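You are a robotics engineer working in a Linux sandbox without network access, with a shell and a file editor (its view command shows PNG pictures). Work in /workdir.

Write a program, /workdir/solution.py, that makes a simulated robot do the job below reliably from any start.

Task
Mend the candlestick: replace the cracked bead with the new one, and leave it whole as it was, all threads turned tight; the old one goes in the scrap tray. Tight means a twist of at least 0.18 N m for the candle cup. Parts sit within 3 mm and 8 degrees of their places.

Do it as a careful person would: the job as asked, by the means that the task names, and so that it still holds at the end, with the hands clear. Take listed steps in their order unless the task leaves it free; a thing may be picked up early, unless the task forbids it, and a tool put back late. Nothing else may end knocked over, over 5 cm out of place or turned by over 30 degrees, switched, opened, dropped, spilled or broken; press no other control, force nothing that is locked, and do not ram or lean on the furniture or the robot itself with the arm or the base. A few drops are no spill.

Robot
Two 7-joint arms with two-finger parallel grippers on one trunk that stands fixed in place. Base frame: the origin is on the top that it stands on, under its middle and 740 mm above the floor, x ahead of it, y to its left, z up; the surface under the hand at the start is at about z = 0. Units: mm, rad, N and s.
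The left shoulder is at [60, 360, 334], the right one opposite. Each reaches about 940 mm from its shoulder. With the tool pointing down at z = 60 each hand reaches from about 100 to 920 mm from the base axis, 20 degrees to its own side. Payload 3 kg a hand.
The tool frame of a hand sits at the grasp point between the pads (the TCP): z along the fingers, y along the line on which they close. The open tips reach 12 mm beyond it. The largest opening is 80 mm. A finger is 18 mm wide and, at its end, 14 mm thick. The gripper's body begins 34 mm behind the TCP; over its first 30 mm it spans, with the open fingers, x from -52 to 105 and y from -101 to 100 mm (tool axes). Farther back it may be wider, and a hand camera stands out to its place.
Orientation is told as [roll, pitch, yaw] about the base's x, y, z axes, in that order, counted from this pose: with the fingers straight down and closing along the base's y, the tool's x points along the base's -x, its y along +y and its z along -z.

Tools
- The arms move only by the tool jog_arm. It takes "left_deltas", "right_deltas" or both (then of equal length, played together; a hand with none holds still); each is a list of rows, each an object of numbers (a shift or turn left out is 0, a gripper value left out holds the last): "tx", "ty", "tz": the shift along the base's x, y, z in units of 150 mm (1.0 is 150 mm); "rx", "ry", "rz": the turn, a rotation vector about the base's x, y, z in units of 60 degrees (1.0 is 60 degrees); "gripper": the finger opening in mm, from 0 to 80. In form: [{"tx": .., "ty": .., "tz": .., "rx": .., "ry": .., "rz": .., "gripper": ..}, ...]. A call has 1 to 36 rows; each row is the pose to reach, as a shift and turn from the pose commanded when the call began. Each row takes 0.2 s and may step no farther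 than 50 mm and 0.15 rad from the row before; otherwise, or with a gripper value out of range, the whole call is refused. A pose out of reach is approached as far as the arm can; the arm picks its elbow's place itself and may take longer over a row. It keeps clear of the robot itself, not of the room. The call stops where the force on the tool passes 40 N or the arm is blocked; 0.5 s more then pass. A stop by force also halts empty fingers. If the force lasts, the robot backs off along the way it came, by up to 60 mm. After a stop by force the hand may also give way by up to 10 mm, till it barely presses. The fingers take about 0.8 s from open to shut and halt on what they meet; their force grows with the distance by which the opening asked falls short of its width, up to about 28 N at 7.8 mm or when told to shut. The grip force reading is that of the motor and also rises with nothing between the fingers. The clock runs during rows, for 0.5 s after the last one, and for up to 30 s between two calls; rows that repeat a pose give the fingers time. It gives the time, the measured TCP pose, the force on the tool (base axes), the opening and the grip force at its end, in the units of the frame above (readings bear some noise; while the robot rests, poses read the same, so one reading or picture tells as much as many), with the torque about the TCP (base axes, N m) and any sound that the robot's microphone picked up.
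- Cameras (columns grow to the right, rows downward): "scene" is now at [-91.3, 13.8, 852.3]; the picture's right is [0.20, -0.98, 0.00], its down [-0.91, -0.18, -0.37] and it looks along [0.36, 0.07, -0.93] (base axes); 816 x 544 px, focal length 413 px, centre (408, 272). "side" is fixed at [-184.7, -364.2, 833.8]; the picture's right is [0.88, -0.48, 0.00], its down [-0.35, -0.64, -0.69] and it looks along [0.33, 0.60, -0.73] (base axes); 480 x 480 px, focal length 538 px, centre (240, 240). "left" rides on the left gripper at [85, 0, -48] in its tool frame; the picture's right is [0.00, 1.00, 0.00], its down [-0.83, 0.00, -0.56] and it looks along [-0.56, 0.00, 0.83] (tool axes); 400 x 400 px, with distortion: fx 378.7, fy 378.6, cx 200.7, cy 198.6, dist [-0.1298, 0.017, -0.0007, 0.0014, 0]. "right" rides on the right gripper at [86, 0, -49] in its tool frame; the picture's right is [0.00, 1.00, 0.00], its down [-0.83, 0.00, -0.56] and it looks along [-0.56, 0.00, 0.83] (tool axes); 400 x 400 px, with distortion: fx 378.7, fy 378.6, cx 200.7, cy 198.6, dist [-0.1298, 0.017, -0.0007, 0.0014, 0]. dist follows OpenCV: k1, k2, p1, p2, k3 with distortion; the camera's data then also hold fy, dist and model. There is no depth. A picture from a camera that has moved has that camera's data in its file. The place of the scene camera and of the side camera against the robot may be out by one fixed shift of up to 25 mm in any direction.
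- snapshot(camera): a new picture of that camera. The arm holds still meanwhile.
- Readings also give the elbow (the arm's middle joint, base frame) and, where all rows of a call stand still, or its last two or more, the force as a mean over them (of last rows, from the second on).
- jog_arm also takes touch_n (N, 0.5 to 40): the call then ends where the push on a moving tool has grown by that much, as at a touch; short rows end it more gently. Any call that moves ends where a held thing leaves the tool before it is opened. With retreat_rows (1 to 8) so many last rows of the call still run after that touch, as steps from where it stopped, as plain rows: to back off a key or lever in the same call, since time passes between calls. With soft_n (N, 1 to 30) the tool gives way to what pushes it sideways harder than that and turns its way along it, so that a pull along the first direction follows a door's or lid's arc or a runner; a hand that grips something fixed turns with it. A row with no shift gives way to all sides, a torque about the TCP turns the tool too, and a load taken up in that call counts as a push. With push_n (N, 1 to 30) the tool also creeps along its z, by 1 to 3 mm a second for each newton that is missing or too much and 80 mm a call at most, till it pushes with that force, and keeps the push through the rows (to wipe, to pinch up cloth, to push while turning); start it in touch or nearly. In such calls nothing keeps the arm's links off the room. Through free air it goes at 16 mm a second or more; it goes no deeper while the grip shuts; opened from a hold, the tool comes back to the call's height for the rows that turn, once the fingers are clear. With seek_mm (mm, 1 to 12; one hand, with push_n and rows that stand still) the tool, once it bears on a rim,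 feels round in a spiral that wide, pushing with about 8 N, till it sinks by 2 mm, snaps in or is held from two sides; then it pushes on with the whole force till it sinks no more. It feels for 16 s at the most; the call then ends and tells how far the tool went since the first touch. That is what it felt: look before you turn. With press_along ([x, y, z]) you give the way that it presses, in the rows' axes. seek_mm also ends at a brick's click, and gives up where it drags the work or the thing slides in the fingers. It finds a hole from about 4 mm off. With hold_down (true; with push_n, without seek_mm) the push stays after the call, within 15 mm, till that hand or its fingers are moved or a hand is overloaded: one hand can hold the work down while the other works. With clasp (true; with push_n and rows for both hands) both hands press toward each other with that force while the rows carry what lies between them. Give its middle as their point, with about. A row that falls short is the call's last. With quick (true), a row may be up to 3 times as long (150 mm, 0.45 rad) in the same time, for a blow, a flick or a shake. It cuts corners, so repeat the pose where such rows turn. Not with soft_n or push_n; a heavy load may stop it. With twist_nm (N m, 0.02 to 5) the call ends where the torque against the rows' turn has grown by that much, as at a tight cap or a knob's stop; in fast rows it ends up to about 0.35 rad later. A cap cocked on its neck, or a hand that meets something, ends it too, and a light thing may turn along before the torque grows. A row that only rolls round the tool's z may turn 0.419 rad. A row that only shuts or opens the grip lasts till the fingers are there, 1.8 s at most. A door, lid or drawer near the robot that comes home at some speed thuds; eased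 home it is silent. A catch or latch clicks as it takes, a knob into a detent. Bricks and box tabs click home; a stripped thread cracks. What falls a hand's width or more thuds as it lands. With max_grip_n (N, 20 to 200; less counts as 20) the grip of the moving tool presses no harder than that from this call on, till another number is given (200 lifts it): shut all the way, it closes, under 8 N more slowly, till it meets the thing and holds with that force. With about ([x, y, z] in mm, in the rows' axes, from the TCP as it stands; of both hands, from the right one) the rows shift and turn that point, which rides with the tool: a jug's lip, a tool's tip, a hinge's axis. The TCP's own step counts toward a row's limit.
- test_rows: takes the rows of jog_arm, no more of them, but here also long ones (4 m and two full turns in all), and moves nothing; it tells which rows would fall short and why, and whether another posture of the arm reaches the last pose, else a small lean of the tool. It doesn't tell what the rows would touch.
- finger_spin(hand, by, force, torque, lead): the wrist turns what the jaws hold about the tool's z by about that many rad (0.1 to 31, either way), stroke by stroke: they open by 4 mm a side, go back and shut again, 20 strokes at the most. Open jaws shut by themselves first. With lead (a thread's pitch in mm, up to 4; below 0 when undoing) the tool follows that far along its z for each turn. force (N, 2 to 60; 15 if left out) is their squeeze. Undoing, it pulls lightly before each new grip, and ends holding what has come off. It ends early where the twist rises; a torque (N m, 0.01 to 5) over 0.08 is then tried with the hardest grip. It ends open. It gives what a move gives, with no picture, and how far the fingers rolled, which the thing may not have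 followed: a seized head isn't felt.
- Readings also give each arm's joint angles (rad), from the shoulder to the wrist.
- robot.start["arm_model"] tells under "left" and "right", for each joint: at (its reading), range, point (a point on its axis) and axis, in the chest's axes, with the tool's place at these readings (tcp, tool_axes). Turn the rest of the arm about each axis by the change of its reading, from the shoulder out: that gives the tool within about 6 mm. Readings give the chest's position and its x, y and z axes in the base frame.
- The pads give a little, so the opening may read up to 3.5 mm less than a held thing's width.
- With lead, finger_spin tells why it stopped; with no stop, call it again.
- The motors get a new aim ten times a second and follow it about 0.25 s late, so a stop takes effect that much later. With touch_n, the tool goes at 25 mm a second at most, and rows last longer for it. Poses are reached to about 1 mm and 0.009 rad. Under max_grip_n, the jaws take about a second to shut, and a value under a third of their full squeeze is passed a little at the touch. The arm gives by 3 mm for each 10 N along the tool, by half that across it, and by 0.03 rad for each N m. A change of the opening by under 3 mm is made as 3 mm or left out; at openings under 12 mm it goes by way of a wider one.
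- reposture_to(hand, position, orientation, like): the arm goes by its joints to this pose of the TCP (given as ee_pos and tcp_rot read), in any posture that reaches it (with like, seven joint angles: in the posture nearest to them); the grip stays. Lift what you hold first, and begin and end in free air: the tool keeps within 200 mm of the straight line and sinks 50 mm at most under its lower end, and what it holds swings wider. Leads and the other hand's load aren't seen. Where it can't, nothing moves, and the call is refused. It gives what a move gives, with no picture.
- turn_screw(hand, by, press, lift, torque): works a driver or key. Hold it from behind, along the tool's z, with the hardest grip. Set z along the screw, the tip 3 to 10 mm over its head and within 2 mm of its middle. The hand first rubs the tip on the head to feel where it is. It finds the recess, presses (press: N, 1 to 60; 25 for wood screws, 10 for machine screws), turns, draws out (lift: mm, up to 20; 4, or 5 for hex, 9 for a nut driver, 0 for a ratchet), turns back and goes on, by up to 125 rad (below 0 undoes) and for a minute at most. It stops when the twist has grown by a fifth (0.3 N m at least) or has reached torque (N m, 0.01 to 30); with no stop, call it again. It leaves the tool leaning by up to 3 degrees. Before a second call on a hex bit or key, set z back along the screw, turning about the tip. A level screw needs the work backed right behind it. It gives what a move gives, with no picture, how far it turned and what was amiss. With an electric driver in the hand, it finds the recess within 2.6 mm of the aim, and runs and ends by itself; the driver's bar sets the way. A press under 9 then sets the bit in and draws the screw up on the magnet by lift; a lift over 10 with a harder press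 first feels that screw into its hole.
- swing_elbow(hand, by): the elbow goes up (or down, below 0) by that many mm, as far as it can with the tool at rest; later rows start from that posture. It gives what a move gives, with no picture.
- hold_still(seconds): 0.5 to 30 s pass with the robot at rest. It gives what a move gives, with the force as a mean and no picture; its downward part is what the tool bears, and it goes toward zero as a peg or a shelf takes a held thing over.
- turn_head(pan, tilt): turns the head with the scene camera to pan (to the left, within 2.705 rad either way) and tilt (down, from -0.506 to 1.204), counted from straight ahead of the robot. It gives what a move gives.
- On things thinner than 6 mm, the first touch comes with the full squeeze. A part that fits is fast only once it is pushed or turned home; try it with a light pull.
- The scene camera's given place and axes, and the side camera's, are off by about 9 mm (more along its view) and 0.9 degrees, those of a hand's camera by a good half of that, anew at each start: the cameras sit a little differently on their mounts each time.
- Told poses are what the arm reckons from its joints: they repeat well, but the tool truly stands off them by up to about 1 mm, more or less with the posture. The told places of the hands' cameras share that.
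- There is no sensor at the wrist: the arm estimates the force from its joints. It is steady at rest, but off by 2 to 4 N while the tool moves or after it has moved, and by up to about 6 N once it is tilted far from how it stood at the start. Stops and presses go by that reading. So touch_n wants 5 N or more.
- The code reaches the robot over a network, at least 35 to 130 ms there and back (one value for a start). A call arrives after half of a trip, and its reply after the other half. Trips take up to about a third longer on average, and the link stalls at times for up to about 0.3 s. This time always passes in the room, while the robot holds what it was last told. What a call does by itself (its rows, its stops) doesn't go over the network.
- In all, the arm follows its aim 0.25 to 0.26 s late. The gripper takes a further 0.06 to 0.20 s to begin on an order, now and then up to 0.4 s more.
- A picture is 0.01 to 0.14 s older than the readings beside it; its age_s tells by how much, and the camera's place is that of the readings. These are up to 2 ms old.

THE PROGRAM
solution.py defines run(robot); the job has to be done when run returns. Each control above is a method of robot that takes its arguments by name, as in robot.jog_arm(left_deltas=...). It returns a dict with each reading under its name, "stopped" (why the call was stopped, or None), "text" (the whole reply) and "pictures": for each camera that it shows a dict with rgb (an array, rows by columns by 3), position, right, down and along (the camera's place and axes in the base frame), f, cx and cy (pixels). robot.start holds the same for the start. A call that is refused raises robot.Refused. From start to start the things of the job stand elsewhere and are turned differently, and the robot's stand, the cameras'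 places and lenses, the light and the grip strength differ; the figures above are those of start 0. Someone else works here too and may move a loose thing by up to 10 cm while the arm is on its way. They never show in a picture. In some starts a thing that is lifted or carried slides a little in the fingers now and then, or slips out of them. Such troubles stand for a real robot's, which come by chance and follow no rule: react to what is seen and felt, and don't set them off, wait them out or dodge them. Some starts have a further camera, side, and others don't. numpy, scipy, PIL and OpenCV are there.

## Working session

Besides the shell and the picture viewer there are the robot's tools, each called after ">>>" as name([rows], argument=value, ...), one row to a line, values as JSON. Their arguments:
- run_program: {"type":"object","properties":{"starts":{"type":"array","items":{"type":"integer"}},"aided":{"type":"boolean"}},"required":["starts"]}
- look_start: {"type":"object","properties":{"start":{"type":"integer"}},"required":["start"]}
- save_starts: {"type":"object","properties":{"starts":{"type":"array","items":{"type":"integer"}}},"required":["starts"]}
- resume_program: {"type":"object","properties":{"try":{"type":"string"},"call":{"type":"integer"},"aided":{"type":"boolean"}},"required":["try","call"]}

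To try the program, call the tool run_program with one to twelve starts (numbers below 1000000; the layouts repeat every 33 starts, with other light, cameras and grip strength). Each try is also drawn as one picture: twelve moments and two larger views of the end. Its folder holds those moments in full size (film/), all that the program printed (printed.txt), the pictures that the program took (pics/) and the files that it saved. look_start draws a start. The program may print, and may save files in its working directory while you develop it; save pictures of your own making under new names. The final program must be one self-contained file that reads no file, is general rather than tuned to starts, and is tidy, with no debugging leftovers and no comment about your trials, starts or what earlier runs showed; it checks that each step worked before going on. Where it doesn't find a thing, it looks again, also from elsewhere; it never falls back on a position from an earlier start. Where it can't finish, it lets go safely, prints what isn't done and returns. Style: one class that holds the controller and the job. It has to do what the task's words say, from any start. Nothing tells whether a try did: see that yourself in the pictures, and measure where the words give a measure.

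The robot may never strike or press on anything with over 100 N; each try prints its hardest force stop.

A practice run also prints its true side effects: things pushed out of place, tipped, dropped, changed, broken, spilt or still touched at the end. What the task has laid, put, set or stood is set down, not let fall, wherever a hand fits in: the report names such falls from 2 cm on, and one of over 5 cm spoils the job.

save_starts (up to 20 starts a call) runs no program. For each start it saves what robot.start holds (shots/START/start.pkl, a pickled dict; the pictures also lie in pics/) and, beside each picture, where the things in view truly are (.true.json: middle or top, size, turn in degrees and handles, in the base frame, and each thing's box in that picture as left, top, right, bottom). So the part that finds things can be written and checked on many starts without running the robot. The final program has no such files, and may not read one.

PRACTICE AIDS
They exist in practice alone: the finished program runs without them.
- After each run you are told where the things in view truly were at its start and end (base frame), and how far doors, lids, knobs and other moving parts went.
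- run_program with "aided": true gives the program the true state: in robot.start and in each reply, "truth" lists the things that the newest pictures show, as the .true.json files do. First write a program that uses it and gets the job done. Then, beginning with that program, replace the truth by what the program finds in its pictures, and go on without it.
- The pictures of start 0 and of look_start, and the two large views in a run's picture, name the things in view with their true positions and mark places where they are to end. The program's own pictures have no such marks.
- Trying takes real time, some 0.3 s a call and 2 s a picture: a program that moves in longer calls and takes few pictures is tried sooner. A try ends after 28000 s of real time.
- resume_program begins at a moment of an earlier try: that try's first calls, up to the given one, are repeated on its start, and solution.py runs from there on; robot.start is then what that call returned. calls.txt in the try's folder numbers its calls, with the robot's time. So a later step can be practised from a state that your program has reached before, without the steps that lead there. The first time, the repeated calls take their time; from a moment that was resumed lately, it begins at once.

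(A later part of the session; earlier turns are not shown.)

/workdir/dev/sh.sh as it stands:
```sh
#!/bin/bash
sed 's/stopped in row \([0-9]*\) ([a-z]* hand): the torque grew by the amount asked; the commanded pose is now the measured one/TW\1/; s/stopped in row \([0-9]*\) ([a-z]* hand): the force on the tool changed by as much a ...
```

```bash
cd /workdir; for r in 19 22 14 2; do echo == $r; grep PECK runs/027_start$r/log.txt | sed 's/, /,/g; s/stopped in row \([0-9]*\) ([a-z]* hand): the force on the tool changed.*/T\1/' | cut -c6-270; done
```

```text
== 19
new 6 0.5 err [-0.6,-0.5,-8.5] in t 2.4 [138,26,170] y-162 t0 [139,26,81] y71 t0  None
new 12 0.5 err [-0.3,-0.1,-8.9] in t 2.2 [138,26,170] y-162 t0 [139,26,81] y71 t0  None
new seek 0.5 err [-0.4,-0.2,-77.1] in t 12.5 [138,26,102] y-162 t0 [139,26,81] y71 t0 clock: 365.6 None
new 6 1.0 err [0.7,-0.2,-8.8] in t 2.2 [139,26,170] y-162 t0 [139,26,81] y71 t0  None
new 12 1.0 err [-0.5,-0.7,-9.1] in t 2.4 [138,25,170] y-163 t0 [139,26,81] y71 t0  None
new seek 1.0 err [-0.2,-0.5,-76.7] in t 12.5 [138,25,102] y-163 t0 [139,26,81] y71 t0 clock: 403.9 None
new 6 1.5 err [0.9,1.5,-0.3] MISS t 1.5 [139,27,178] y-163 t0 [139,26,81] y71 t0  T4
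new 12 1.5 err [-0.3,1.3,-0.1] MISS t 1.7 [138,27,179] y-163 t0 [139,26,81] y71 t0  T6
new seek 1.5 err [0.0,0.1,-76.4] in t 9.2 [138,26,102] y-163 t0 [139,26,81] y71 t0 clock: 438.2 None
new 6 2.2 err [-0.5,-1.6,-8.8] in t 2.3 [138,25,170] y-163 t1 [139,25,81] y71 t0  None
new 12 2.2 err [-0.8,-2.4,-9.0] in t 2.2 [138,23,169] y-162 t1 [138,25,81] y71 t1  None
new seek 2.2 err [1.5,5.0,1.5] MISS t 17.1 [140,31,180] y-163 t1 [139,27,81] y71 t1 clock: 481.7 None
flat 6 0.5 err [0.1,0.5,-1.4] MISS t 1.6 [138,27,169] y73 t0 [139,26,81] y71 t0  T5
flat 12 0.5 err [-0.1,-0.0,-9.3] in t 2.1 [138,26,161] y73 t0 [139,26,81] y71 t0  None
flat seek 0.5 err [0.8,0.6,-53.1] in t 22.1 [139,27,118] y74 t1 [139,26,81] y71 t0 clock: 559.7 None
flat 6 1.0 err [-0.5,0.0,-0.5] MISS t 1.8 [137,27,170] y72 t0 [139,26,81] y71 t0  T6
flat 12 1.0 err [0.9,0.1,-8.6] in t 2.3 [139,27,161] y72 t0 [139,26,81] y71 t0  None
flat seek 1.0 err [1.6,0.3,-52.7] in t 22.2 [140,27,118] y73 t0 [139,26,81] y72 t0 clock: 602.9 None
flat 6 1.5 err [0.9,1.9,0.2] MISS t 1.5 [139,28,170] y71 t1 [139,26,81] y72 t0  T5
flat 12 1.5 err [-0.1,1.2,0.0] MISS t 1.9 [138,28,170] y71 t2 [139,26,81] y72 t0  T6
flat seek 1.5 err [-0.0,0.3,-52.4] in t 7.4 [139,27,118] y71 t1 [139,26,81] y72 t0 clock: 633.4 stopped in row 2 (right hand): it sank and bears again,or is held from two sides; the commanded pos
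flat 6 2.2 err [-1.3,1.5,1.0] MISS t 1.2 [137,28,171] y71 t0 [139,26,81] y72 t0  T3
flat 12 2.2 err [2.2,0.4,-8.8] in t 2.2 [141,27,162] y71 t15 [139,27,81] y72 t0  None
small 6 0.5 err [-0.1,-0.4,-9.3] in t 2.4 [138,26,164] y38 t0 [139,26,81] y72 t0  None
small 12 0.5 err [0.7,-0.2,-8.8] in t 2.3 [139,27,163] y38 t0 [139,26,81] y72 t0  None
small seek 0.5 err [-0.1,-0.9,-33.3] in t 20.6 [139,26,140] y37 t0 [139,26,81] y73 t0 clock: 760.2 None
small 6 1.0 err [1.0,0.5,0.6] MISS t 1.5 [140,27,173] y38 t0 [139,26,81] y73 t0  T5
small 12 1.0 err [-0.2,0.9,-0.3] MISS t 1.7 [139,28,173] y38 t0 [139,26,81] y73 t0  T6
small seek 1.0 err [0.6,-0.5,-32.9] in t 20.3 [140,26,140] y38 t0 [140,27,81] y74 t0 clock: 804.1 None
small 6 1.5 err [0.9,0.5,-0.7] MISS t 1.4 [140,27,173] y38 t0 [140,27,81] y74 t0  T4
small 12 1.5 err [0.0,-1.1,-9.5] in t 2.2 [139,26,163] y38 t0 [140,26,81] y74 t0  None
small seek 1.5 err [-0.5,0.0,-32.2] in t 5.6 [139,27,140] y38 t0 [140,26,81] y74 t0 clock: 832.4 stopped in row 2 (right hand): it sank and bears again,or is held from two sides; the commanded pos
small 6 2.2 err [-2.0,0.7,0.9] MISS t 1.3 [137,27,174] y38 t0 [140,26,81] y74 t0  T4
small 12 2.2 err [-1.4,0.5,-0.1] MISS t 1.7 [138,27,174] y38 t1 [140,27,81] y74 t0  T6
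small seek 2.2 err [0.2,-0.9,-34.1] in t 6.4 [139,26,140] y37 t0 [140,26,81] y74 t0 clock: 858.8 stopped in row 2 (right hand): it sank and bears again,or is held from two sides; the commanded pos
cup 6 0.5 err [0.1,0.0,-4.5] in t 2.4 [140,27,176] y100 t0 [140,27,81] y74 t0  T8
cup 12 0.5 err [-0.3,-0.1,-4.9] in t 2.1 [139,25,176] y100 t0 [139,25,81] y74 t0  None
cup seek 0.5 err [1.4,-1.8,-4.3] in t 17.4 [140,23,176] y99 t1 [139,22,81] y75 t1 clock: 946.6 None
cup 6 1.0 err [-0.2,-1.0,-5.0] in t 2.2 [141,21,176] y99 t0 [141,21,81] y77 t0  T8
cup 12 1.0 err [0.8,0.7,-0.4] MISS t 2.1 [142,20,180] y100 t0 [141,19,81] y77 t0  T8
cup seek 1.0 err [-0.8,0.9,-4.1] in t 17.7 [140,21,176] y100 t0 [140,21,81] y79 t0 clock: 987.6 None
== 22
new 6 0.5 err [0.3,0.0,-9.0] in t 2.2 [203,146,170] y-99 t0 [203,145,81] y-118 t0  None
new 12 0.5 err [-0.6,0.1,-8.4] in t 2.4 [202,146,171] y-99 t0 [203,145,81] y-118 t0  None
new seek 0.5 err [-0.3,-0.5,-77.0] in t 12.5 [203,145,102] y-99 t0 [203,145,81] y-118 t0 clock: 352.3 None
new 6 1.0 err [-0.3,-1.1,-9.2] in t 2.1 [203,144,169] y-99 t0 [203,145,81] y-118 t0  None
new 12 1.0 err [-0.6,-0.1,-9.0] in t 2.2 [202,145,170] y-99 t1 [203,145,81] y-118 t0  None
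new seek 1.0 err [0.1,0.4,-76.4] in t 9.4 [203,146,103] y-99 t1 [203,145,81] y-118 t0 clock: 389.6 None
new 6 1.5 err [-0.1,-0.9,-8.8] in t 2.2 [202,145,171] y-99 t1 [203,145,81] y-118 t0  None
new 12 1.5 err [-1.5,0.2,-9.0] in t 2.2 [201,146,171] y-99 t2 [203,145,81] y-118 t0  None
new seek 1.5 err [1.0,-0.3,-77.4] in t 9.2 [203,145,103] y-99 t1 [203,145,81] y-118 t0 clock: 421.4 None
new 6 2.2 err [-0.7,-1.0,-0.5] MISS t 1.7 [202,145,178] y-99 t0 [203,145,81] y-118 t0  T6
new 12 2.2 err [-1.3,0.5,-8.9] in t 2.2 [201,146,169] y-99 t1 [203,145,81] y-118 t0  None
new seek 2.2 err [0.5,-0.1,-73.8] in t 10.2 [203,145,106] y-98 t2 [203,145,81] y-118 t0 clock: 454.2 None
flat 6 0.5 err [0.1,0.0,-9.1] in t 2.4 [202,146,161] y-108 t0 [203,145,81] y-118 t0  None
flat 12 0.5 err [-0.0,-0.6,-8.7] in t 2.2 [202,145,162] y-108 t0 [203,145,81] y-118 t0  None
flat seek 0.5 err [0.3,0.3,-53.6] in t 21.6 [203,146,118] y-108 t0 [204,145,81] y-117 t0 clock: 535.9 None
flat 6 1.0 err [0.5,0.3,-8.8] in t 2.2 [204,146,162] y-108 t0 [203,145,81] y-117 t0  None
flat 12 1.0 err [0.8,-0.3,-8.6] in t 2.2 [204,145,161] y-108 t0 [203,145,81] y-117 t0  None
flat seek 1.0 err [-1.2,0.8,-52.3] in t 24.6 [202,147,118] y-109 t1 [203,146,81] y-116 t0 clock: 584.6 None
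flat 6 1.5 err [1.7,2.2,-3.9] in t 1.4 [205,148,172] y-70 t77 [202,143,83] y-115 t2  stopped in row 6 (right hand): the held thing left the tool; the commanded pose is now the measured 
== 14
new 6 0.5 err [-0.0,0.2,-9.5] in t 2.4 [239,-16,170] y128 t1 [238,-17,81] y-73 t0  None
new 12 0.5 err [0.3,0.1,-9.1] in t 2.2 [239,-16,171] y128 t0 [238,-17,81] y-73 t0  None
new seek 0.5 err [-0.3,-0.0,-77.5] in t 12.6 [238,-17,102] y128 t0 [238,-17,81] y-73 t0 clock: 336.4 None
new 6 1.0 err [-0.6,-0.8,-9.2] in t 2.2 [238,-17,170] y128 t0 [238,-17,81] y-73 t0  None
new 12 1.0 err [-0.6,-0.8,-8.6] in t 2.2 [238,-18,171] y129 t1 [238,-17,81] y-73 t0  None
new seek 1.0 err [-0.3,-1.0,-77.2] in t 12.6 [238,-18,102] y129 t1 [238,-17,81] y-73 t0 clock: 374.7 None
new 6 1.5 err [-1.0,-1.2,-1.3] MISS t 1.6 [238,-18,178] y128 t0 [238,-17,81] y-73 t0  T5
new 12 1.5 err [-1.1,-0.2,-9.1] in t 2.4 [237,-17,170] y129 t0 [238,-17,81] y-73 t0  None
new seek 1.5 err [0.5,-0.2,-77.4] in t 9.6 [239,-17,102] y129 t0 [239,-17,81] y-73 t0 clock: 410.7 None
new 6 2.2 err [2.1,0.8,0.4] MISS t 1.3 [241,-17,180] y129 t0 [239,-17,81] y-73 t0  T4
new 12 2.2 err [1.3,-1.5,-0.5] MISS t 1.8 [240,-18,179] y129 t1 [239,-17,81] y-73 t0  T6
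new seek 2.2 err [-0.9,-0.8,-76.6] in t 12.6 [238,-17,102] y128 t1 [238,-17,81] y-73 t0 clock: 443.0 None
flat 6 0.5 err [0.2,0.2,-2.1] MISS t 1.6 [238,-16,169] y-32 t1 [238,-17,81] y-73 t0  T5
flat 12 0.5 err [-0.2,0.3,-9.6] in t 2.4 [238,-16,162] y-32 t1 [238,-17,81] y-73 t0  None
flat seek 0.5 err [0.7,-0.3,-53.5] in t 21.8 [239,-17,118] y-34 t0 [238,-17,81] y-73 t0 clock: 519.0 None
flat 6 1.0 err [-0.8,0.3,-8.3] in t 2.2 [238,-16,163] y-32 t0 [238,-17,81] y-73 t0  None
flat 12 1.0 err [0.7,-0.0,-1.7] MISS t 1.9 [239,-18,169] y-32 t1 [238,-17,81] y-73 t0  T6
flat seek 1.0 err [1.3,-1.2,-53.0] in t 24.6 [240,-18,118] y-32 t0 [239,-17,81] y-72 t0 clock: 567.9 None
flat 6 1.5 err [-0.8,-0.1,-1.5] MISS t 1.8 [238,-17,169] y-33 t0 [239,-17,81] y-72 t0  T6
flat 12 1.5 err [-1.2,0.8,-8.7] in t 2.4 [238,-16,162] y-33 t0 [239,-17,81] y-72 t0  None
flat seek 1.5 err [0.8,-0.7,-52.8] in t 8.5 [240,-18,118] y-33 t0 [239,-17,81] y-72 t0 clock: 598.6 stopped in row 2 (left hand): it sank and bears again,or is held from two sides; the commanded pose
flat 6 2.2 err [1.7,0.6,0.1] MISS t 1.4 [241,-16,171] y-33 t0 [239,-17,81] y-72 t0  T4
flat 12 2.2 err [-1.8,-0.6,-0.5] MISS t 2.1 [238,-18,170] y-33 t1 [239,-17,81] y-72 t0  T7
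flat seek 2.2 err [0.2,1.0,-3.0] in t 17.4 [240,-15,170] y-32 t2 [239,-18,81] y-72 t0 clock: 636.5 None
small 6 0.5 err [-0.1,0.1,-1.9] MISS t 1.6 [240,-17,173] y-89 t0 [239,-17,81] y-72 t0  T5
small 12 0.5 err [-0.8,-0.1,-9.4] in t 2.2 [239,-17,165] y-90 t0 [239,-17,81] y-72 t0  None
small seek 0.5 err [0.7,0.8,-33.8] in t 20.4 [241,-16,141] y-91 t1 [240,-17,81] y-71 t1 clock: 713.0 None
small 6 1.0 err [-0.9,0.0,-8.7] in t 2.4 [239,-17,165] y-89 t1 [239,-18,81] y-71 t0  None
small 12 1.0 err [-0.2,-0.9,-9.1] in t 2.2 [239,-18,165] y-90 t1 [239,-18,81] y-71 t0  None
small seek 1.0 err [-0.9,-0.8,-34.1] in t 6.5 [239,-18,140] y-89 t0 [239,-18,81] y-71 t0 clock: 746.3 stopped in row 2 (left hand): it sank and bears again,or is held from two sides; the commanded pose
small 6 1.5 err [-0.0,1.3,-0.1] MISS t 1.4 [240,-16,174] y-90 t1 [239,-18,81] y-71 t0  T4
small 12 1.5 err [-0.4,-0.7,-8.9] in t 2.1 [240,-18,165] y-90 t1 [239,-18,81] y-71 t0  None
small seek 1.5 err [-2.3,-0.7,-33.8] in t 20.3 [237,-18,140] y-89 t0 [238,-18,81] y-70 t0 clock: 792.5 None
small 6 2.2 err [2.4,-0.4,0.7] MISS t 1.6 [242,-18,175] y-90 t0 [239,-18,81] y-70 t0  T5
small 12 2.2 err [0.5,1.9,0.0] MISS t 1.9 [240,-15,174] y-90 t2 [239,-18,81] y-70 t0  T6
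small seek 2.2 err [-0.4,-0.8,-34.0] in t 7.3 [239,-19,140] y-90 t0 [239,-18,81] y-70 t0 clock: 823.6 stopped in row 2 (left hand): it sank and bears again,or is held from two sides; the commanded pose
cup 6 0.5 err [-1.2,0.4,-6.0] in t 2.2 [238,-17,176] y109 t0 [238,-17,81] y-70 t0  None
cup 12 0.5 err [-0.8,0.2,-5.5] in t 2.2 [238,-15,176] y108 t0 [237,-15,81] y-71 t0  None
cup seek 0.5 err [0.4,-0.9,-5.3] in t 17.6 [238,-17,176] y108 t0 [238,-17,81] y-70 t0 clock: 894.1 None
cup 6 1.0 err [-0.4,-0.1,-1.9] MISS t 1.9 [240,-15,180] y108 t0 [240,-16,81] y-70 t0  T7
cup 12 1.0 err [0.9,-1.1,-1.6] MISS t 2.2 [241,-16,180] y108 t0 [240,-16,81] y-70 t0  T8
cup seek 1.0 err [-1.0,-1.6,-5.4] in t 17.9 [239,-17,176] y107 t1 [240,-16,81] y-68 t1 clock: 934.8 None
== 2
new 6 0.5 err [0.1,0.5,-9.4] in t 2.5 [53,-144,169] y162 t1 [53,-144,81] y-58 t0  None
new 12 0.5 err [-0.1,0.5,-9.0] in t 2.3 [52,-144,170] y162 t1 [53,-144,81] y-58 t0  None
new seek 0.5 err [-0.3,0.4,-77.0] in t 12.7 [52,-143,102] y162 t1 [53,-144,81] y-58 t0 clock: 397.7 None
new 6 1.0 err [1.1,-0.3,-1.1] MISS t 1.7 [54,-144,178] y162 t0 [53,-144,81] y-58 t0  T5
new 12 1.0 err [0.8,-0.5,-8.0] in t 2.2 [53,-144,170] y162 t0 [53,-144,81] y-58 t0  None
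new seek 1.0 err [-0.2,0.7,-76.4] in t 12.7 [52,-143,102] y162 t1 [53,-144,81] y-58 t0 clock: 440.5 None
new 6 1.5 err [1.4,-0.0,-1.2] MISS t 1.8 [54,-144,178] y162 t1 [53,-144,81] y-58 t0  T6
new 12 1.5 err [0.4,0.4,-8.9] in t 2.4 [53,-143,170] y163 t0 [53,-144,81] y-58 t0  None
new seek 1.5 err [-0.2,-0.1,-77.1] in t 9.3 [52,-144,102] y163 t0 [53,-144,81] y-58 t0 clock: 478.4 None
new 6 2.2 err [-1.4,1.7,-9.5] in t 2.3 [51,-142,169] y162 t0 [52,-143,81] y-58 t0  None
new 12 2.2 err [2.1,-0.5,-0.2] MISS t 2.0 [54,-144,179] y162 t2 [52,-144,81] y-58 t0  T7
new seek 2.2 err [-0.2,0.1,-76.5] in t 8.6 [52,-144,102] y162 t1 [52,-144,81] y-58 t0 clock: 514.0 None
flat 6 0.5 err [-0.2,0.6,-9.0] in t 2.5 [52,-143,161] y-52 t0 [52,-144,81] y-58 t0  None
flat 12 0.5 err [0.8,-0.1,-8.6] in t 2.4 [53,-144,162] y-52 t0 [52,-144,81] y-58 t0  None
flat seek 0.5 err [-1.4,0.7,-54.3] in t 21.0 [51,-143,118] y-53 t1 [52,-144,81] y-57 t0 clock: 604.3 None
flat 6 1.0 err [-0.7,-0.9,-1.9] MISS t 1.9 [51,-145,169] y-52 t1 [52,-144,81] y-57 t0  T6
flat 12 1.0 err [0.5,0.9,-9.2] in t 2.2 [52,-143,162] y-52 t1 [52,-144,81] y-57 t0  None
flat seek 1.0 err [-0.1,1.5,-53.9] in t 24.4 [51,-142,118] y-53 t0 [51,-143,81] y-55 t0 clock: 653.2 None
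flat 6 1.5 err [1.1,0.1,-9.1] in t 2.4 [52,-143,162] y-52 t1 [51,-143,81] y-55 t0  None
flat 12 1.5 err [0.2,-1.5,-0.9] MISS t 2.2 [51,-144,169] y-52 t1 [51,-143,81] y-55 t0  T7
flat seek 1.5 err [0.7,-0.5,-52.0] in t 7.2 [51,-144,118] y-52 t0 [51,-143,81] y-55 t0 clock: 688.4 stopped in row 2 (left hand): it sank and bears again,or is held from two sides; the commanded pose
flat 6 2.2 err [-1.0,1.7,-0.3] MISS t 1.5 [50,-142,170] y-51 t1 [51,-143,81] y-55 t0  T4
flat 12 2.2 err [-1.2,0.9,-9.1] in t 2.5 [50,-142,162] y-51 t1 [51,-143,81] y-55 t0  None
flat seek 2.2 err [0.8,-0.0,-53.3] in t 6.9 [52,-143,118] y-51 t1 [51,-143,81] y-55 t0 clock: 722.3 stopped in row 2 (left hand): it sank and bears again,or is held from two sides; the commanded pose
small 6 0.5 err [-0.2,-1.1,-9.5] in t 2.4 [51,-144,165] y-79 t1 [51,-143,81] y-55 t0  None
small 12 0.5 err [0.6,-0.3,-9.3] in t 2.5 [52,-143,165] y-78 t0 [51,-143,81] y-55 t0  None
small seek 0.5 err [-1.2,-0.1,-34.7] in t 19.8 [50,-143,140] y-79 t0 [51,-143,81] y-54 t0 clock: 809.6 None
small 6 1.0 err [0.7,-0.2,-9.5] in t 2.4 [51,-142,165] y-78 t1 [51,-143,81] y-54 t0  None
small 12 1.0 err [0.7,0.5,-9.1] in t 2.5 [52,-142,164] y-78 t0 [51,-143,81] y-54 t0  None
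small seek 1.0 err [0.9,1.3,-34.3] in t 20.5 [52,-141,141] y-77 t1 [51,-143,81] y-52 t1 clock: 857.8 None
small 6 1.5 err [-0.4,-0.5,-0.1] MISS t 1.9 [50,-144,173] y-77 t1 [50,-143,81] y-52 t0  T6
small 12 1.5 err [0.8,-1.5,1.6] MISS t 1.8 [51,-145,174] y-77 t1 [50,-143,81] y-52 t0  T6
small seek 1.5 err [-0.6,1.2,-34.2] in t 21.3 [50,-142,140] y-78 t1 [50,-143,81] y-51 t0 clock: 903.1 None
small 6 2.2 err [1.9,0.0,-0.9] MISS t 1.8 [51,-142,173] y-77 t1 [50,-143,81] y-51 t0  T6
small 12 2.2 err [-0.6,1.7,-8.3] in t 2.3 [49,-141,166] y-77 t1 [50,-142,81] y-51 t0  None
small seek 2.2 err [-0.5,-0.5,-34.2] in t 6.1 [50,-143,140] y-77 t1 [50,-143,81] y-51 t0 clock: 933.0 stopped in row 2 (left hand): it sank and bears again,or is held from two sides; the commanded pose
cup 6 0.5 err [-0.1,-0.8,-0.5] MISS t 1.6 [49,-144,180] y33 t0 [50,-143,81] y-51 t0  T5
cup 12 0.5 err [-0.1,0.4,-4.4] in t 2.1 [50,-143,176] y33 t0 [49,-143,81] y-51 t0  None
cup seek 0.5 err [-0.1,0.8,-4.6] in t 17.4 [51,-142,176] y31 t0 [51,-142,81] y-50 t0 clock: 1011.6 None
cup 6 1.0 err [-0.2,-1.4,0.2] MISS t 1.4 [49,-142,181] y32 t0 [50,-141,81] y-50 t0  T4
cup 12 1.0 err [0.6,-0.7,-0.6] MISS t 1.9 [51,-142,180] y32 t0 [50,-141,81] y-50 t0  T6
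cup seek 1.0 err [2.2,1.7,-4.4] in t 17.9 [52,-139,176] y32 t1 [51,-139,81] y-48 t1 clock: 1048.7 None
```

```bash
cd /workdir && for r in 25 22 7 18 8 27 14; do echo == $r; bash dev/sh.sh 026_start$r 300 | awk '/tighten/{f=1} f' | grep -E "push_n|wound" | sed -E 's/ p\[[^]]*\]//; s/ op [0-9.]+ \[[^]]*\]//; s/([0-9]\.[0-9])[0-9]{6,}/\1/' | paste - - | tail -n 7 | cut -c1-230; done; bash dev/sh.sh 027_start2 220 | tail -n 32
```

```text
== 25
[428] {'push_n': 10.0} yaw 1.12 F[0.9,2.8,10.1] M[-0.2,-0.04,0.12] None  foot [227,108,81] y-96 t0 cup [227,108,173] y53 t0	wound 19.30 twists () M [0.03,0.03,0.12] rel 149.0
[441] {'push_n': 10.0} yaw 1.13 F[1.1,-1.2,6.5] M[-0.37,0.09,0.28] None  foot [228,108,81] y-106 t0 cup [228,108,173] y38 t0	wound 19.75 twists () M [0.12,0.11,0.14] rel 143.0
[450] {'push_n': 10.0} yaw 1.39 F[0.3,2.7,12.6] M[-0.14,0.32,0.32] None  foot [230,110,81] y-117 t0 cup [230,110,173] y20 t0	wound 20.20 twists () M [0.15,0.13,0.1] rel 137.0
[461] {'push_n': 10.0} yaw 1.39 F[-2.5,1.4,10.0] M[-0.23,0.08,0.35] None  foot [230,109,81] y-127 t0 cup [230,109,173] y7 t0	wound 20.65 twists (0.30) M [0.05,0.06,0.22] rel 134.0
[470] {'push_n': 10.0} yaw 1.39 F[1.2,3.2,8.5] M[-0.34,0.03,0.32] None  foot [231,110,81] y-144 t0 cup [231,110,173] y-9 t0	wound 21.10 twists (0.30) M [0.18,0.18,0.04] rel 135.0
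[483] {'push_n': 10.0} yaw 1.39 F[-0.2,0.2,9.5] M[-0.08,-0.21,0.21] None  foot [233,110,81] y-154 t0 cup [232,110,173] y-20 t0	wound 21.55 twists (0.30,0.23) M [-0.02,-0.01,0.05] rel 134.0
[496] {'push_n': 10.0} yaw 1.39 F[-1.1,0.8,11.1] M[-0.22,0.08,0.42] None  foot [233,110,81] y-166 t0 cup [233,110,173] y-32 t0	wound 22.00 twists (0.23,0.27) M [0.15,0.02,0] rel 134.0
== 22
[369] {'push_n': 10.248} yaw 0.26 F[-2.0,-2.7,12.0] M[0.03,0.23,-0.05] None  foot [199,149,81] y-119 t0 cup [200,149,173] y46 t0	wound 15.71 twists () M [-0.06,-0.06,-0.05] rel 165.0
[383] {'push_n': 10.4} yaw 0.27 F[-0.1,0.3,11.4] M[-0.25,0.0,0.06] None  foot [199,149,81] y-119 t0 cup [199,149,173] y-134 t0	wound 18.85 twists () M [0.04,0.03,-0.14] rel 345.0
[394] {'push_n': 10.542} yaw -0.18 F[2.8,-1.1,10.2] M[0.09,0.23,0.13] None  foot [200,151,81] y-126 t0 cup [200,151,173] y-159 t0	wound 19.30 twists () M [0.03,0.02,-0.04] rel 327.0
[403] {'push_n': 10.3} yaw -0.17 F[-0.4,0.2,8.3] M[-0.12,-0.17,0.33] None  foot [198,152,81] y-130 t0 cup [198,152,173] y-179 t0	wound 19.75 twists (0.35) M [-0.02,-0.01,0.0] rel 311.0
[413] {'push_n': 10.668} yaw -0.18 F[-0.3,2.6,8.7] M[-0.14,-0.1,0.37] None  foot [199,154,81] y-142 t0 cup [199,154,173] y169 t0	wound 20.20 twists (0.35,0.23) M [0.14,0.13,-0.02] rel 311.0
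[423] {'push_n': 10.248} yaw -0.19 F[0.7,3.8,8.1] M[-0.28,-0.1,0.27] None  foot [199,155,81] y-156 t0 cup [199,155,173] y154 t0	wound 20.65 twists (0.35,0.23) M [0.14,0.14,-0.03] rel 310.0
[434] {'push_n': 10.5} yaw -0.17 F[0.6,-0.8,11.1] M[-0.29,0.18,0.43] None  foot [199,157,81] y-166 t0 cup [199,157,173] y144 t0	wound 21.10 twists (0.23,0.32) M [0.11,0.05,0] rel 310.0
== 7
[528] {'push_n': 13.062} yaw 1.04 F[-1.2,-4.8,13.7] M[-0.17,0.04,0.06] None  foot [216,129,81] y-152 t0 cup [216,130,174] y-90 t0	wound 12.57 twists () M [0.1,0.11,-0.14] rel 62.0
[542] {'push_n': 12.936} yaw 1.04 F[-3.2,-3.8,13.0] M[-0.33,-0.17,0.05] None  foot [215,130,81] y-153 t0 cup [216,130,174] y89 t0	wound 15.71 twists () M [-0.02,-0.02,-0.06] rel 242.0
[556] {'push_n': 12.978} yaw 1.05 F[-0.4,1.3,10.3] M[-0.13,-0.15,0.08] None  foot [215,131,81] y-155 t0 cup [215,131,173] y-91 t0	wound 18.85 twists () M [-0.02,-0.01,-0.07] rel 64.0
[570] {'push_n': 12.978} yaw -2.53 F[-1.4,0.1,10.9] M[-0.06,-0.01,0.1] None  foot [213,134,81] y-161 t0 cup [213,134,173] y-116 t0	wound 19.30 twists () M [-0.06,-0.05,-0.18] rel 45.0
[584] {'push_n': 13.1} yaw -2.54 F[0.2,1.3,14.0] M[-0.3,0.21,0.3] None  foot [212,137,81] y-166 t0 cup [212,137,173] y-136 t0	wound 19.75 twists (0.27) M [0.03,0.04,-0.09] rel 30.0
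[598] {'push_n': 13.1} yaw -2.52 F[0.3,-0.5,12.6] M[0.03,-0.03,0.42] None  foot [211,138,81] y-171 t0 cup [211,138,173] y-150 t0	wound 20.20 twists (0.27,0.44) M [-0.02,-0.03,-0.16] rel 21.0
[611] {'push_n': 12.978} yaw -2.53 F[1.7,-1.0,12.1] M[-0.33,0.15,0.45] None  foot [209,141,81] y173 t0 cup [209,141,173] y-167 t0	wound 20.65 twists (0.44,0.46) M [-0.02,-0.08,0] rel 20.0
== 18
[1168] {'push_n': 11.466} yaw 1.66 F[-2.0,-3.6,9.4] M[-0.03,0.03,0.09] None  foot [90,209,81] y-105 t0 cup [91,210,173] y-26 t0	wound 18.85 twists () M [0.02,0.02,-0.24] rel 79.0
[1183] {'push_n': 11.382} yaw 1.39 F[-1.1,-1.2,12.0] M[0.25,0.0,0.09] None  foot [90,210,81] y-106 t0 cup [90,210,173] y-51 t0	wound 19.30 twists () M [-0.03,-0.03,-0.28] rel 55.0
[1196] {'push_n': 11.424} yaw 1.40 F[0.7,-1.6,10.6] M[0.1,0.02,0.52] None  foot [90,210,81] y-108 t0 cup [90,210,173] y-71 t0	wound 19.75 twists (0.44) M [0.08,0.08,-0.13] rel 37.0
[1208] {'push_n': 11.34} yaw 1.39 F[-1.6,1.6,10.0] M[0.2,-0.14,0.23] None  foot [91,211,81] y-112 t0 cup [91,211,173] y-76 t0	wound 20.20 twists (0.44,0.20) M [0.03,0.04,-0.23] rel 36.0
[1217] {'push_n': 11.34} yaw 1.39 F[1.4,1.6,8.0] M[0.19,-0.06,0.1] None  foot [93,214,81] y-121 t0 cup [93,214,173] y-84 t0	wound 20.65 twists (0.44,0.20) M [-0.08,-0.11,-0.19] rel 37.0
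[1231] {'push_n': 11.34} yaw 1.40 F[0.3,1.9,8.9] M[0.02,-0.07,0.11] None  foot [92,215,81] y-126 t0 cup [92,215,173] y-90 t0	wound 21.10 twists (0.44,0.20) M [-0.04,-0.03,-0.16] rel 36.0
[1244] {'push_n': 11.2} yaw 1.39 F[0.9,-1.3,9.1] M[0.09,-0.19,0.29] None  foot [94,216,81] y-135 t0 cup [94,216,173] y-100 t0	wound 21.55 twists (0.20,0.31) M [-0.01,-0.17,0] rel 35.0
== 8
[622] {'push_n': 13.6} yaw 1.57 F[-0.8,-2.1,13.1] M[-0.14,0.01,0.03] None  foot [163,244,81] y-115 t0 cup [163,244,173] y131 t0	wound 15.71 twists () M [0.09,0.13,-0.13] rel 246.0
[631] {'push_n': 13.7} yaw 1.57 F[1.4,-5.8,13.5] M[-0.24,-0.09,0.17] None  foot [162,245,81] y-115 t0 cup [163,245,173] y72 t0	wound 16.76 twists () M [0.12,0.12,-0.07] rel 187.0
[668] {'push_n': 13.902} yaw 1.48 F[-0.1,-1.7,12.7] M[-0.23,0.2,0.09] None  foot [162,245,81] y-115 t0 cup [162,245,173] y-8 t0	wound 18.15 twists () M [0.1,0.08,-0.01] rel 106.0
[681] {'push_n': 13.692} yaw 1.67 F[1.4,-2.4,14.2] M[0.02,-0.06,0.19] None  foot [162,245,81] y-115 t0 cup [162,245,173] y-48 t0	wound 18.85 twists () M [0.1,0.11,-0.03] rel 67.0
[694] {'push_n': 13.86} yaw 1.66 F[-1.0,-4.3,12.9] M[-0.12,-0.08,0.28] None  foot [162,245,81] y-116 t0 cup [162,245,173] y-73 t0	wound 19.30 twists (0.19) M [0.09,0.09,-0.02] rel 43.0
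[703] {'push_n': 13.7} yaw 1.66 F[0.8,-1.9,14.5] M[0.24,-0.02,0.5] None  foot [161,247,81] y-121 t0 cup [161,247,173] y-92 t0	wound 19.75 twists (0.19,0.49) M [0.01,0.04,-0.01] rel 29.0
[712] {'push_n': 13.86} yaw 1.66 F[-0.6,0.3,11.6] M[-0.04,0.02,0.31] None  foot [160,246,81] y-128 t0 cup [160,246,173] y-99 t0	wound 20.20 twists (0.49,0.30) M [0.06,0.06,0] rel 29.0
== 27
[376] {'push_n': 13.902} yaw 2.36 F[1.7,6.2,16.1] M[0.07,0.14,-0.09] None  foot [13,-176,81] y99 t0 cup [13,-177,174] y148 t0	wound 9.42 twists () M [0.07,0.08,-0.28] rel 49.0
[392] {'push_n': 13.944} yaw 2.36 F[0.5,3.1,13.1] M[-0.04,0.07,-0.18] None  foot [13,-176,81] y99 t0 cup [13,-176,174] y-32 t0	wound 12.57 twists () M [-0.11,-0.1,-0.16] rel 229.0
[408] {'push_n': 13.86} yaw 2.36 F[0.7,5.4,15.0] M[0.33,-0.05,-0.15] None  foot [13,-176,81] y99 t0 cup [13,-176,173] y148 t0	wound 15.71 twists () M [-0.14,-0.14,-0.11] rel 49.0
[421] {'push_n': 13.734} yaw 2.36 F[2.4,2.0,13.2] M[0.11,0.05,0.14] None  foot [13,-176,81] y99 t0 cup [13,-176,173] y-32 t0	wound 18.85 twists () M [0.0,0.01,-0.11] rel 229.0
[436] {'push_n': 13.86} yaw 0.87 F[0.7,4.5,14.0] M[0.07,-0.04,0.28] None  foot [14,-176,81] y98 t0 cup [14,-176,173] y-57 t0	wound 19.30 twists (0.21) M [0.07,0.06,-0.01] rel 205.0
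[449] {'push_n': 13.734} yaw 0.88 F[1.2,1.7,13.3] M[-0.2,0.13,0.42] None  foot [15,-177,81] y94 t0 cup [15,-177,173] y-77 t0	wound 19.75 twists (0.21,0.28) M [0.14,0.14,-0.15] rel 189.0
[462] {'push_n': 13.7} yaw 0.88 F[1.5,3.1,14.2] M[-0.28,-0.11,0.72] None  foot [16,-177,81] y91 t0 cup [16,-177,173] y-81 t0	wound 20.20 twists (0.28,0.61) M [0.1,-0.06,0] rel 188.0
== 14
[314] {'push_n': 14.0} yaw 1.83 F[-3.7,-0.9,16.5] M[0.38,0.29,0.12] None  foot [239,-18,81] y-71 t0 cup [239,-18,174] y-72 t0	wound 9.42 twists () M [0.15,0.15,-0.02] rel 359.0
[329] {'push_n': 14.0} yaw 1.83 F[-4.0,-1.2,13.5] M[0.26,-0.01,-0.01] None  foot [239,-18,81] y-71 t0 cup [239,-18,174] y108 t0	wound 12.57 twists () M [0.01,0.01,-0.11] rel 179.0
[341] {'push_n': 14.0} yaw 1.84 F[-2.2,-0.1,13.3] M[0.14,0.31,0.1] None  foot [239,-18,81] y-71 t0 cup [239,-18,173] y-72 t0	wound 15.71 twists () M [0.05,0.03,-0.04] rel 359.0
[355] {'push_n': 14.0} yaw 1.83 F[0.4,-4.0,12.3] M[0.33,0.17,0.1] None  foot [239,-18,81] y-71 t0 cup [239,-18,173] y109 t0	wound 18.85 twists () M [0.03,0.02,0.02] rel 179.0
[368] {'push_n': 14.0} yaw 1.92 F[-1.3,1.6,16.2] M[0.3,-0.02,0.3] None  foot [240,-18,81] y-73 t0 cup [240,-18,173] y83 t0	wound 19.30 twists (0.25) M [0.05,0.03,0.03] rel 156.0
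[381] {'push_n': 14.0} yaw 1.92 F[-0.9,-1.8,14.9] M[0.26,0.12,0.51] None  foot [241,-18,81] y-76 t0 cup [241,-18,173] y66 t0	wound 19.75 twists (0.25,0.54) M [-0.03,-0.03,-0.06] rel 142.0
[394] {'push_n': 14.0} yaw 1.92 F[0.0,0.1,11.6] M[0.04,0.08,0.37] None  foot [242,-17,81] y-84 t0 cup [242,-17,173] y50 t0	wound 20.20 twists (0.54,0.31) M [0.05,-0.02,0] rel 134.0
locate stick ([370.96,13.92,0.0],0.00,0.24) true [256,178,35] y81 t102
route 3
entered row 0 q [1.8,-0.35,-0.76,2.52,0.4,1.24,0.92] p [164.5,0.5,285.2] t=1947
[1168] picture 243 left
locate stick ([17.18,1.3,0.0],0.00,0.16) true [256,178,35] y81 t102
entered row 5 q [1.8,-0.23,-0.66,2.54,0.96,0.38,1.58] p [269.4,-107.5,285.6] t=1950
[1170] picture 244 left
locate stick ([376.06,-150.6,0.0],0.00,0.20) true [256,178,35] y81 t102
entered row 18 q [1.2,-0.24,-0.08,2.45,-0.3,1.58,-0.35] p [249.7,106.2,285.3] t=1954
[1172] picture 245 left
locate stick ([227.75,211.31,0.0],0.00,0.14) true [256,178,35] y81 t102
entered row 20 q [0.91,-0.48,0.35,2.64,0.24,1.67,0.06] p [97.4,126.0,285.7] t=1956
[1174] picture 246 left
locate stick ([-5.87,32.81,0.0],0.00,0.12) true [256,178,35] y81 t102
entered row 3 q [1.35,-0.18,0.01,2.5,1.04,0.69,1.34] p [112.8,-137.1,285.9] t=1959
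[1176] picture 247 left
locate stick ([33.21,-29.94,0.0],0.00,0.12) true [256,178,35] y81 t102
entered row 14 q [1.26,-0.12,0.07,2.38,-0.71,1.22,-0.92] p [265.6,-36.7,285.2] t=1964
[1179] picture 248 left
locate stick ([399.71,28.65,0.0],0.00,0.24) true [256,178,35] y81 t102
entered row 20 q [0.69,-0.45,-0.29,2.64,-0.49,1.58,-0.43] p [337.3,335.3,285.3] t=1968
[1181] picture 249 left
locate stick ([233.0,272.39,0.0],0.00,0.06) true [256,178,35] y81 t102
entered row 4 q [1.43,0.55,-0.42,1.58,1.08,0.92,1.52] p [336.9,-335.1,286.0] t=1976
[1186] picture 250 left
locate stick ([271.63,-310.14,0.0],0.00,0.05) true [256,178,35] y81 t102
Trouble: can't find the candlestick.
[1186] t=1976 cpu=157 stand_by () left
route 3
entered row 0 q [1.49,-0.11,-2.19,2.19,-0.0,2.25,0.01] p [265.2,533.4,336.1] t=1990
Not done: the candle cup isn't on the rod; the cup isn't tight.
END t 1989.5 calls 1191 pics 250 {'new': '[221,245,19] y-154 t101','cracked': '[232,-314,22] y-28 t0','flat': '[520,169,10] y-102 t180','small': '[449,46,16] y116 t0','cup': '[273,540,336] y138 t71','large': '[239,211,26
```

```bash
cd /workdir && wc -l src/*.py && cat src/a1_head.py src/a2_shapes.py
```

```text
   95 src/a1_head.py
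   25 src/a2_shapes.py
  376 src/b_plan.py
  249 src/c_see.py
  197 src/d_look.py
  396 src/e_job.py
 1338 total
"""Mend the candlestick: swap its cracked bead for the new one and screw the cup tight again.

Lengths are in mm and angles in rad, in the robot's base frame unless said otherwise.
"""
import math
from operator import itemgetter

import cv2
import numpy as np
from scipy.optimize import least_squares
from scipy.spatial.distance import cdist
from scipy.spatial.transform import Rotation

first = itemgetter(0)

HANDS = ("right", "left")
UP = np.array([0.0, 0.0, 1.0])
DOWN = np.diag([-1.0, 1.0, -1.0])

# The arms: joints turn about z and y in turn, each a link's offset from the one before.
SHOULDER = {"left": np.array([60.0, 360, 334]), "right": np.array([60.0, -360, 334])}
SENSE = {"left": np.array([-1.0, 1, -1, 1, -1, 1, -1]), "right": np.ones(7)}
LINKS = np.array([[0, 0, 0], [0, 0, 0], [0, 0, 0], [82.5, 0, 316], [-82.5, 0, 384], [0, 0, 0], [-88, 0, 207]])
EFFORT = np.array([1.0, 1.5, 1.0, 1.5, 0.6, 0.6, 0.35])
ELBOW_BEND = 0.9

# The posture of an idle arm, and how it changes as the shoulder turns under the resting hand.
REST = np.array([0, -0.37, -0.49, 2.35, 0, 1.78, 0])
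SWIVEL = np.array([1, 0.17, -1.13, -0.1, 0, 0.29, 0])

# Balls that cover the right arm (link, x, y, z, radius), of which the left is the mirror image,
# and a hand (x, y, z, radius in the tool frame).
ARM = np.array([
    (0, 0, -82, -20, 58), (0, -10, -30, -45, 60), (1, 0, 80, 15, 60), (1, 0, 30, 50, 60), (1, 0, 0, 130, 58),
    (1, 0, 0, 200, 58), (2, 0, 0, 250, 55), (2, 45, 30, 290, 55), (2, 82, 55, 316, 56),
    (3, 0, -55, 0, 56), (3, -45, -30, 35, 55), (3, -82, 0, 75, 57), (4, 0, 0, -240, 57), (4, 0, 35, -185, 50),
    (4, 0, 75, -135, 38), (4, 0, 85, -90, 38), (4, 0, 88, -50, 40), (4, 0, 82, 0, 50), (4, 0, 30, 0, 50),
    (5, 0, 0, 0, 48), (5, -45, 0, 0, 48), (5, -88, 0, -32, 50), (5, -88, 0, 20, 46), (6, 0, 0, -137, 46),
    (6, 0, -50, -128, 26), (6, 0, -74, -126, 25), (6, 0, 60, -96, 12), (6, 0, 88, -96, 14)])
PALM = np.array(
    [(0, y, -50, 17) for y in (-86, -58, -29, 0, 29, 58, 86)] + [(0, y, -80, 21) for y in (-81, -41, 0, 41, 81)]
    + [(0, 0, -105, 32), (-40, 0, -58, 16), (-40, 0, -76, 16), (42, 0, -85, 9), (60, 0, -77, 9)]
    + [(x, 0, z, 14) for x in (82, 96) for z in (-52, -69)], float)
FINGER = np.array([(0, 7, 3, 9), (0, 9, -11, 12), (0, 12, -25, 14)], float)

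# How far from the TCP a part's middle may lie for the pads to hold it (tool axes).
PADS = np.array([6.5, 5, 9.5])

# Upright prisms (x, y, yaw, half length, half width, rounding, foot, top): the robot's stand, the
# arms' plates and the bounds of the room that the arms keep to.
FIXED = np.array(
    [(0, 0, 0, 0, 0, 50, 0, 46), (0, 0, 0, 0, 0, 42, 46, 92), (-21, 0, 0, 90, 20, 6, 91, 106),
     (1550, 0, 0, 1000, 2000, 0, 0, 2000), (-1290, 0, 0, 1000, 2000, 0, 0, 2000), (-1110, 0, 0, 1000, 2000, 0, 0, 290)]
    + [prism for side in (-1, 1)
       for prism in ((19, 360 * side, 0, 83, 65, 30, 0, 25), (0, 1520 * side, 0, 2000, 1000, 0, 0, 220))])

# Balls that cover the mast, the head and the arms' pedestals, and how far a hand has to keep from the robot.
TRUNK = np.array(
    [(-8 - 152 * t, 0, 110 + 740 * t, 20) for t in np.linspace(0, 1, 24)] + [(-140, 0, 860, 110)]
    + [ball for side in (-1, 1) for ball in [(23, 348 * side, 47, 86), (63, 351 * side, 102, 86)]
       + [(60, 358 * side, z, 60) for z in (165, 200, 235, 270)]])
BERTH = 12

# What the arms keep above until the table has been seen.
UNSEEN = (380, 0, 0, 230, 520, 0, 0, 270)

# The hand's camera and its line of sight, in the tool frame.
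LENS, SIGHT = np.array([86.0, 0, -49]), np.array([-0.56, 0, 0.83])

# The parts: radius, height, height of the middle on the whole candlestick, width between the
# fingers, where the middle lies in the tool frame when held, the lean of the tool that keeps the
# palm clear of the rod, and by how much that lean may be missed.
PARTS = {
    "large": dict(radius=23, height=42, seat=51),
    "cracked": dict(radius=20, height=36, seat=90, width=40, hold=(2, 0, 1.5), lean=0.7, askew=0.2),
    "new": dict(radius=20, height=36, seat=90, width=40, hold=(4, 0, 3), lean=0.7, askew=0.2),
    "flat": dict(radius=22, height=19, seat=117.5, width=44, hold=(0, 0, 0), lean=0.7, askew=0.2),
    "small": dict(radius=17, height=26, seat=140, width=34, hold=(2, 0, 1.5), lean=0.7, askew=0.2),
    "cup": dict(radius=18, height=40, seat=173, width=30, hold=(0, 0, 6), lean=0.0, askew=0.06),
}
NAMES = {"stick": "the candlestick", "tray": "the scrap tray", "cup": "the candle cup",
         **{name: f"the {name} bead" for name in ("cracked", "new", "flat", "small")}}
FOUND = ("large", "cracked", "flat", "small", "cup")
MENDED = ("large", "new", "flat", "small", "cup")
ROD_TOP = 162
THREAD = 3
TIGHT = 0.18
TRAY = (60, 50, 24, 4)
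LEAFLET = (210, 96, 265)
MIDDLE = np.array([170.0, 0, 0])
LEAFLET_SITE = (np.array([450.0, 50, 0]), 300)
YAWS = np.arange(24) * np.pi / 12
LEANS = np.array([-0.55, -0.4, -0.2, 0, 0.35, 0.55, 0.7, 0.85, 0.95, 1.05])
BACK_OFF = 60
MOST_STEPS, MOST_TROUBLES = 200, 20
# Shapes as convex pieces turned on a lathe (radius and height about the middle), and the rings
# on their ends (radius, height, shade inside, least cosine of the view from which they show).
SHAPES = {name: [[(PARTS[name]["radius"] * math.cos(a), PARTS[name]["height"] / 2 * math.sin(a) / math.sin(arc))
                  for a in np.linspace(-arc, arc, 21)]]
          for name, arc in dict(large=1.15, cracked=1.12, new=1.12, flat=1.0, small=0.96).items()}
SHAPES["cup"] = [[(9.5, -20), (9.5, -14)], [(9.5, -14), (15, -8), (15, 16)], [(15, 16), (18, 20)]]
SHAPES["foot"] = [[(51, 0), (52, 2), (52, 11), (47, 16)]]
RINGS = {name: [(radius, end * (part["height"] / 2 - depth), None, 0.4) for end in (1, -1)
                for radius, depth in ((3.55, 0.7), (4.35, 0))] for name, part in PARTS.items()}
RINGS["cup"] = [(11.5, 20, "dark", 0.25)]
RINGS["rod"] = [(2.2, ROD_TOP, "bright", 0.97)]

# Colours as stretches in the plane of log(red / green) and log(blue / green), and their spread.
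TABLE_COLOUR = np.array([0.265, -0.225])
COLOURS = {
    "large": ((-0.45, 0.0), (-1.8, 0.1), 0.17),
    "cracked": ((0.55, 0.25), (1.5, 0.6), 0.13),
    "new": ((0.55, 0.25), (1.5, 0.6), 0.13),
    "flat": ((0.04, -0.16), (0.09, -0.36), 0.055),
    "small": ((0.3, 0.4), (0.55, 1.2), 0.15),
    "cup": ((0.35, -0.75), (0.55, -1.6), 0.22),
    "tray": ((0.7, 0.0), (1.7, -0.2), 0.1),
    "paper": ((0.0, -0.03), (0.04, -0.11), 0.05),
    "table": ((0.21, -0.15), (0.31, -0.26), 0.05),
}
```

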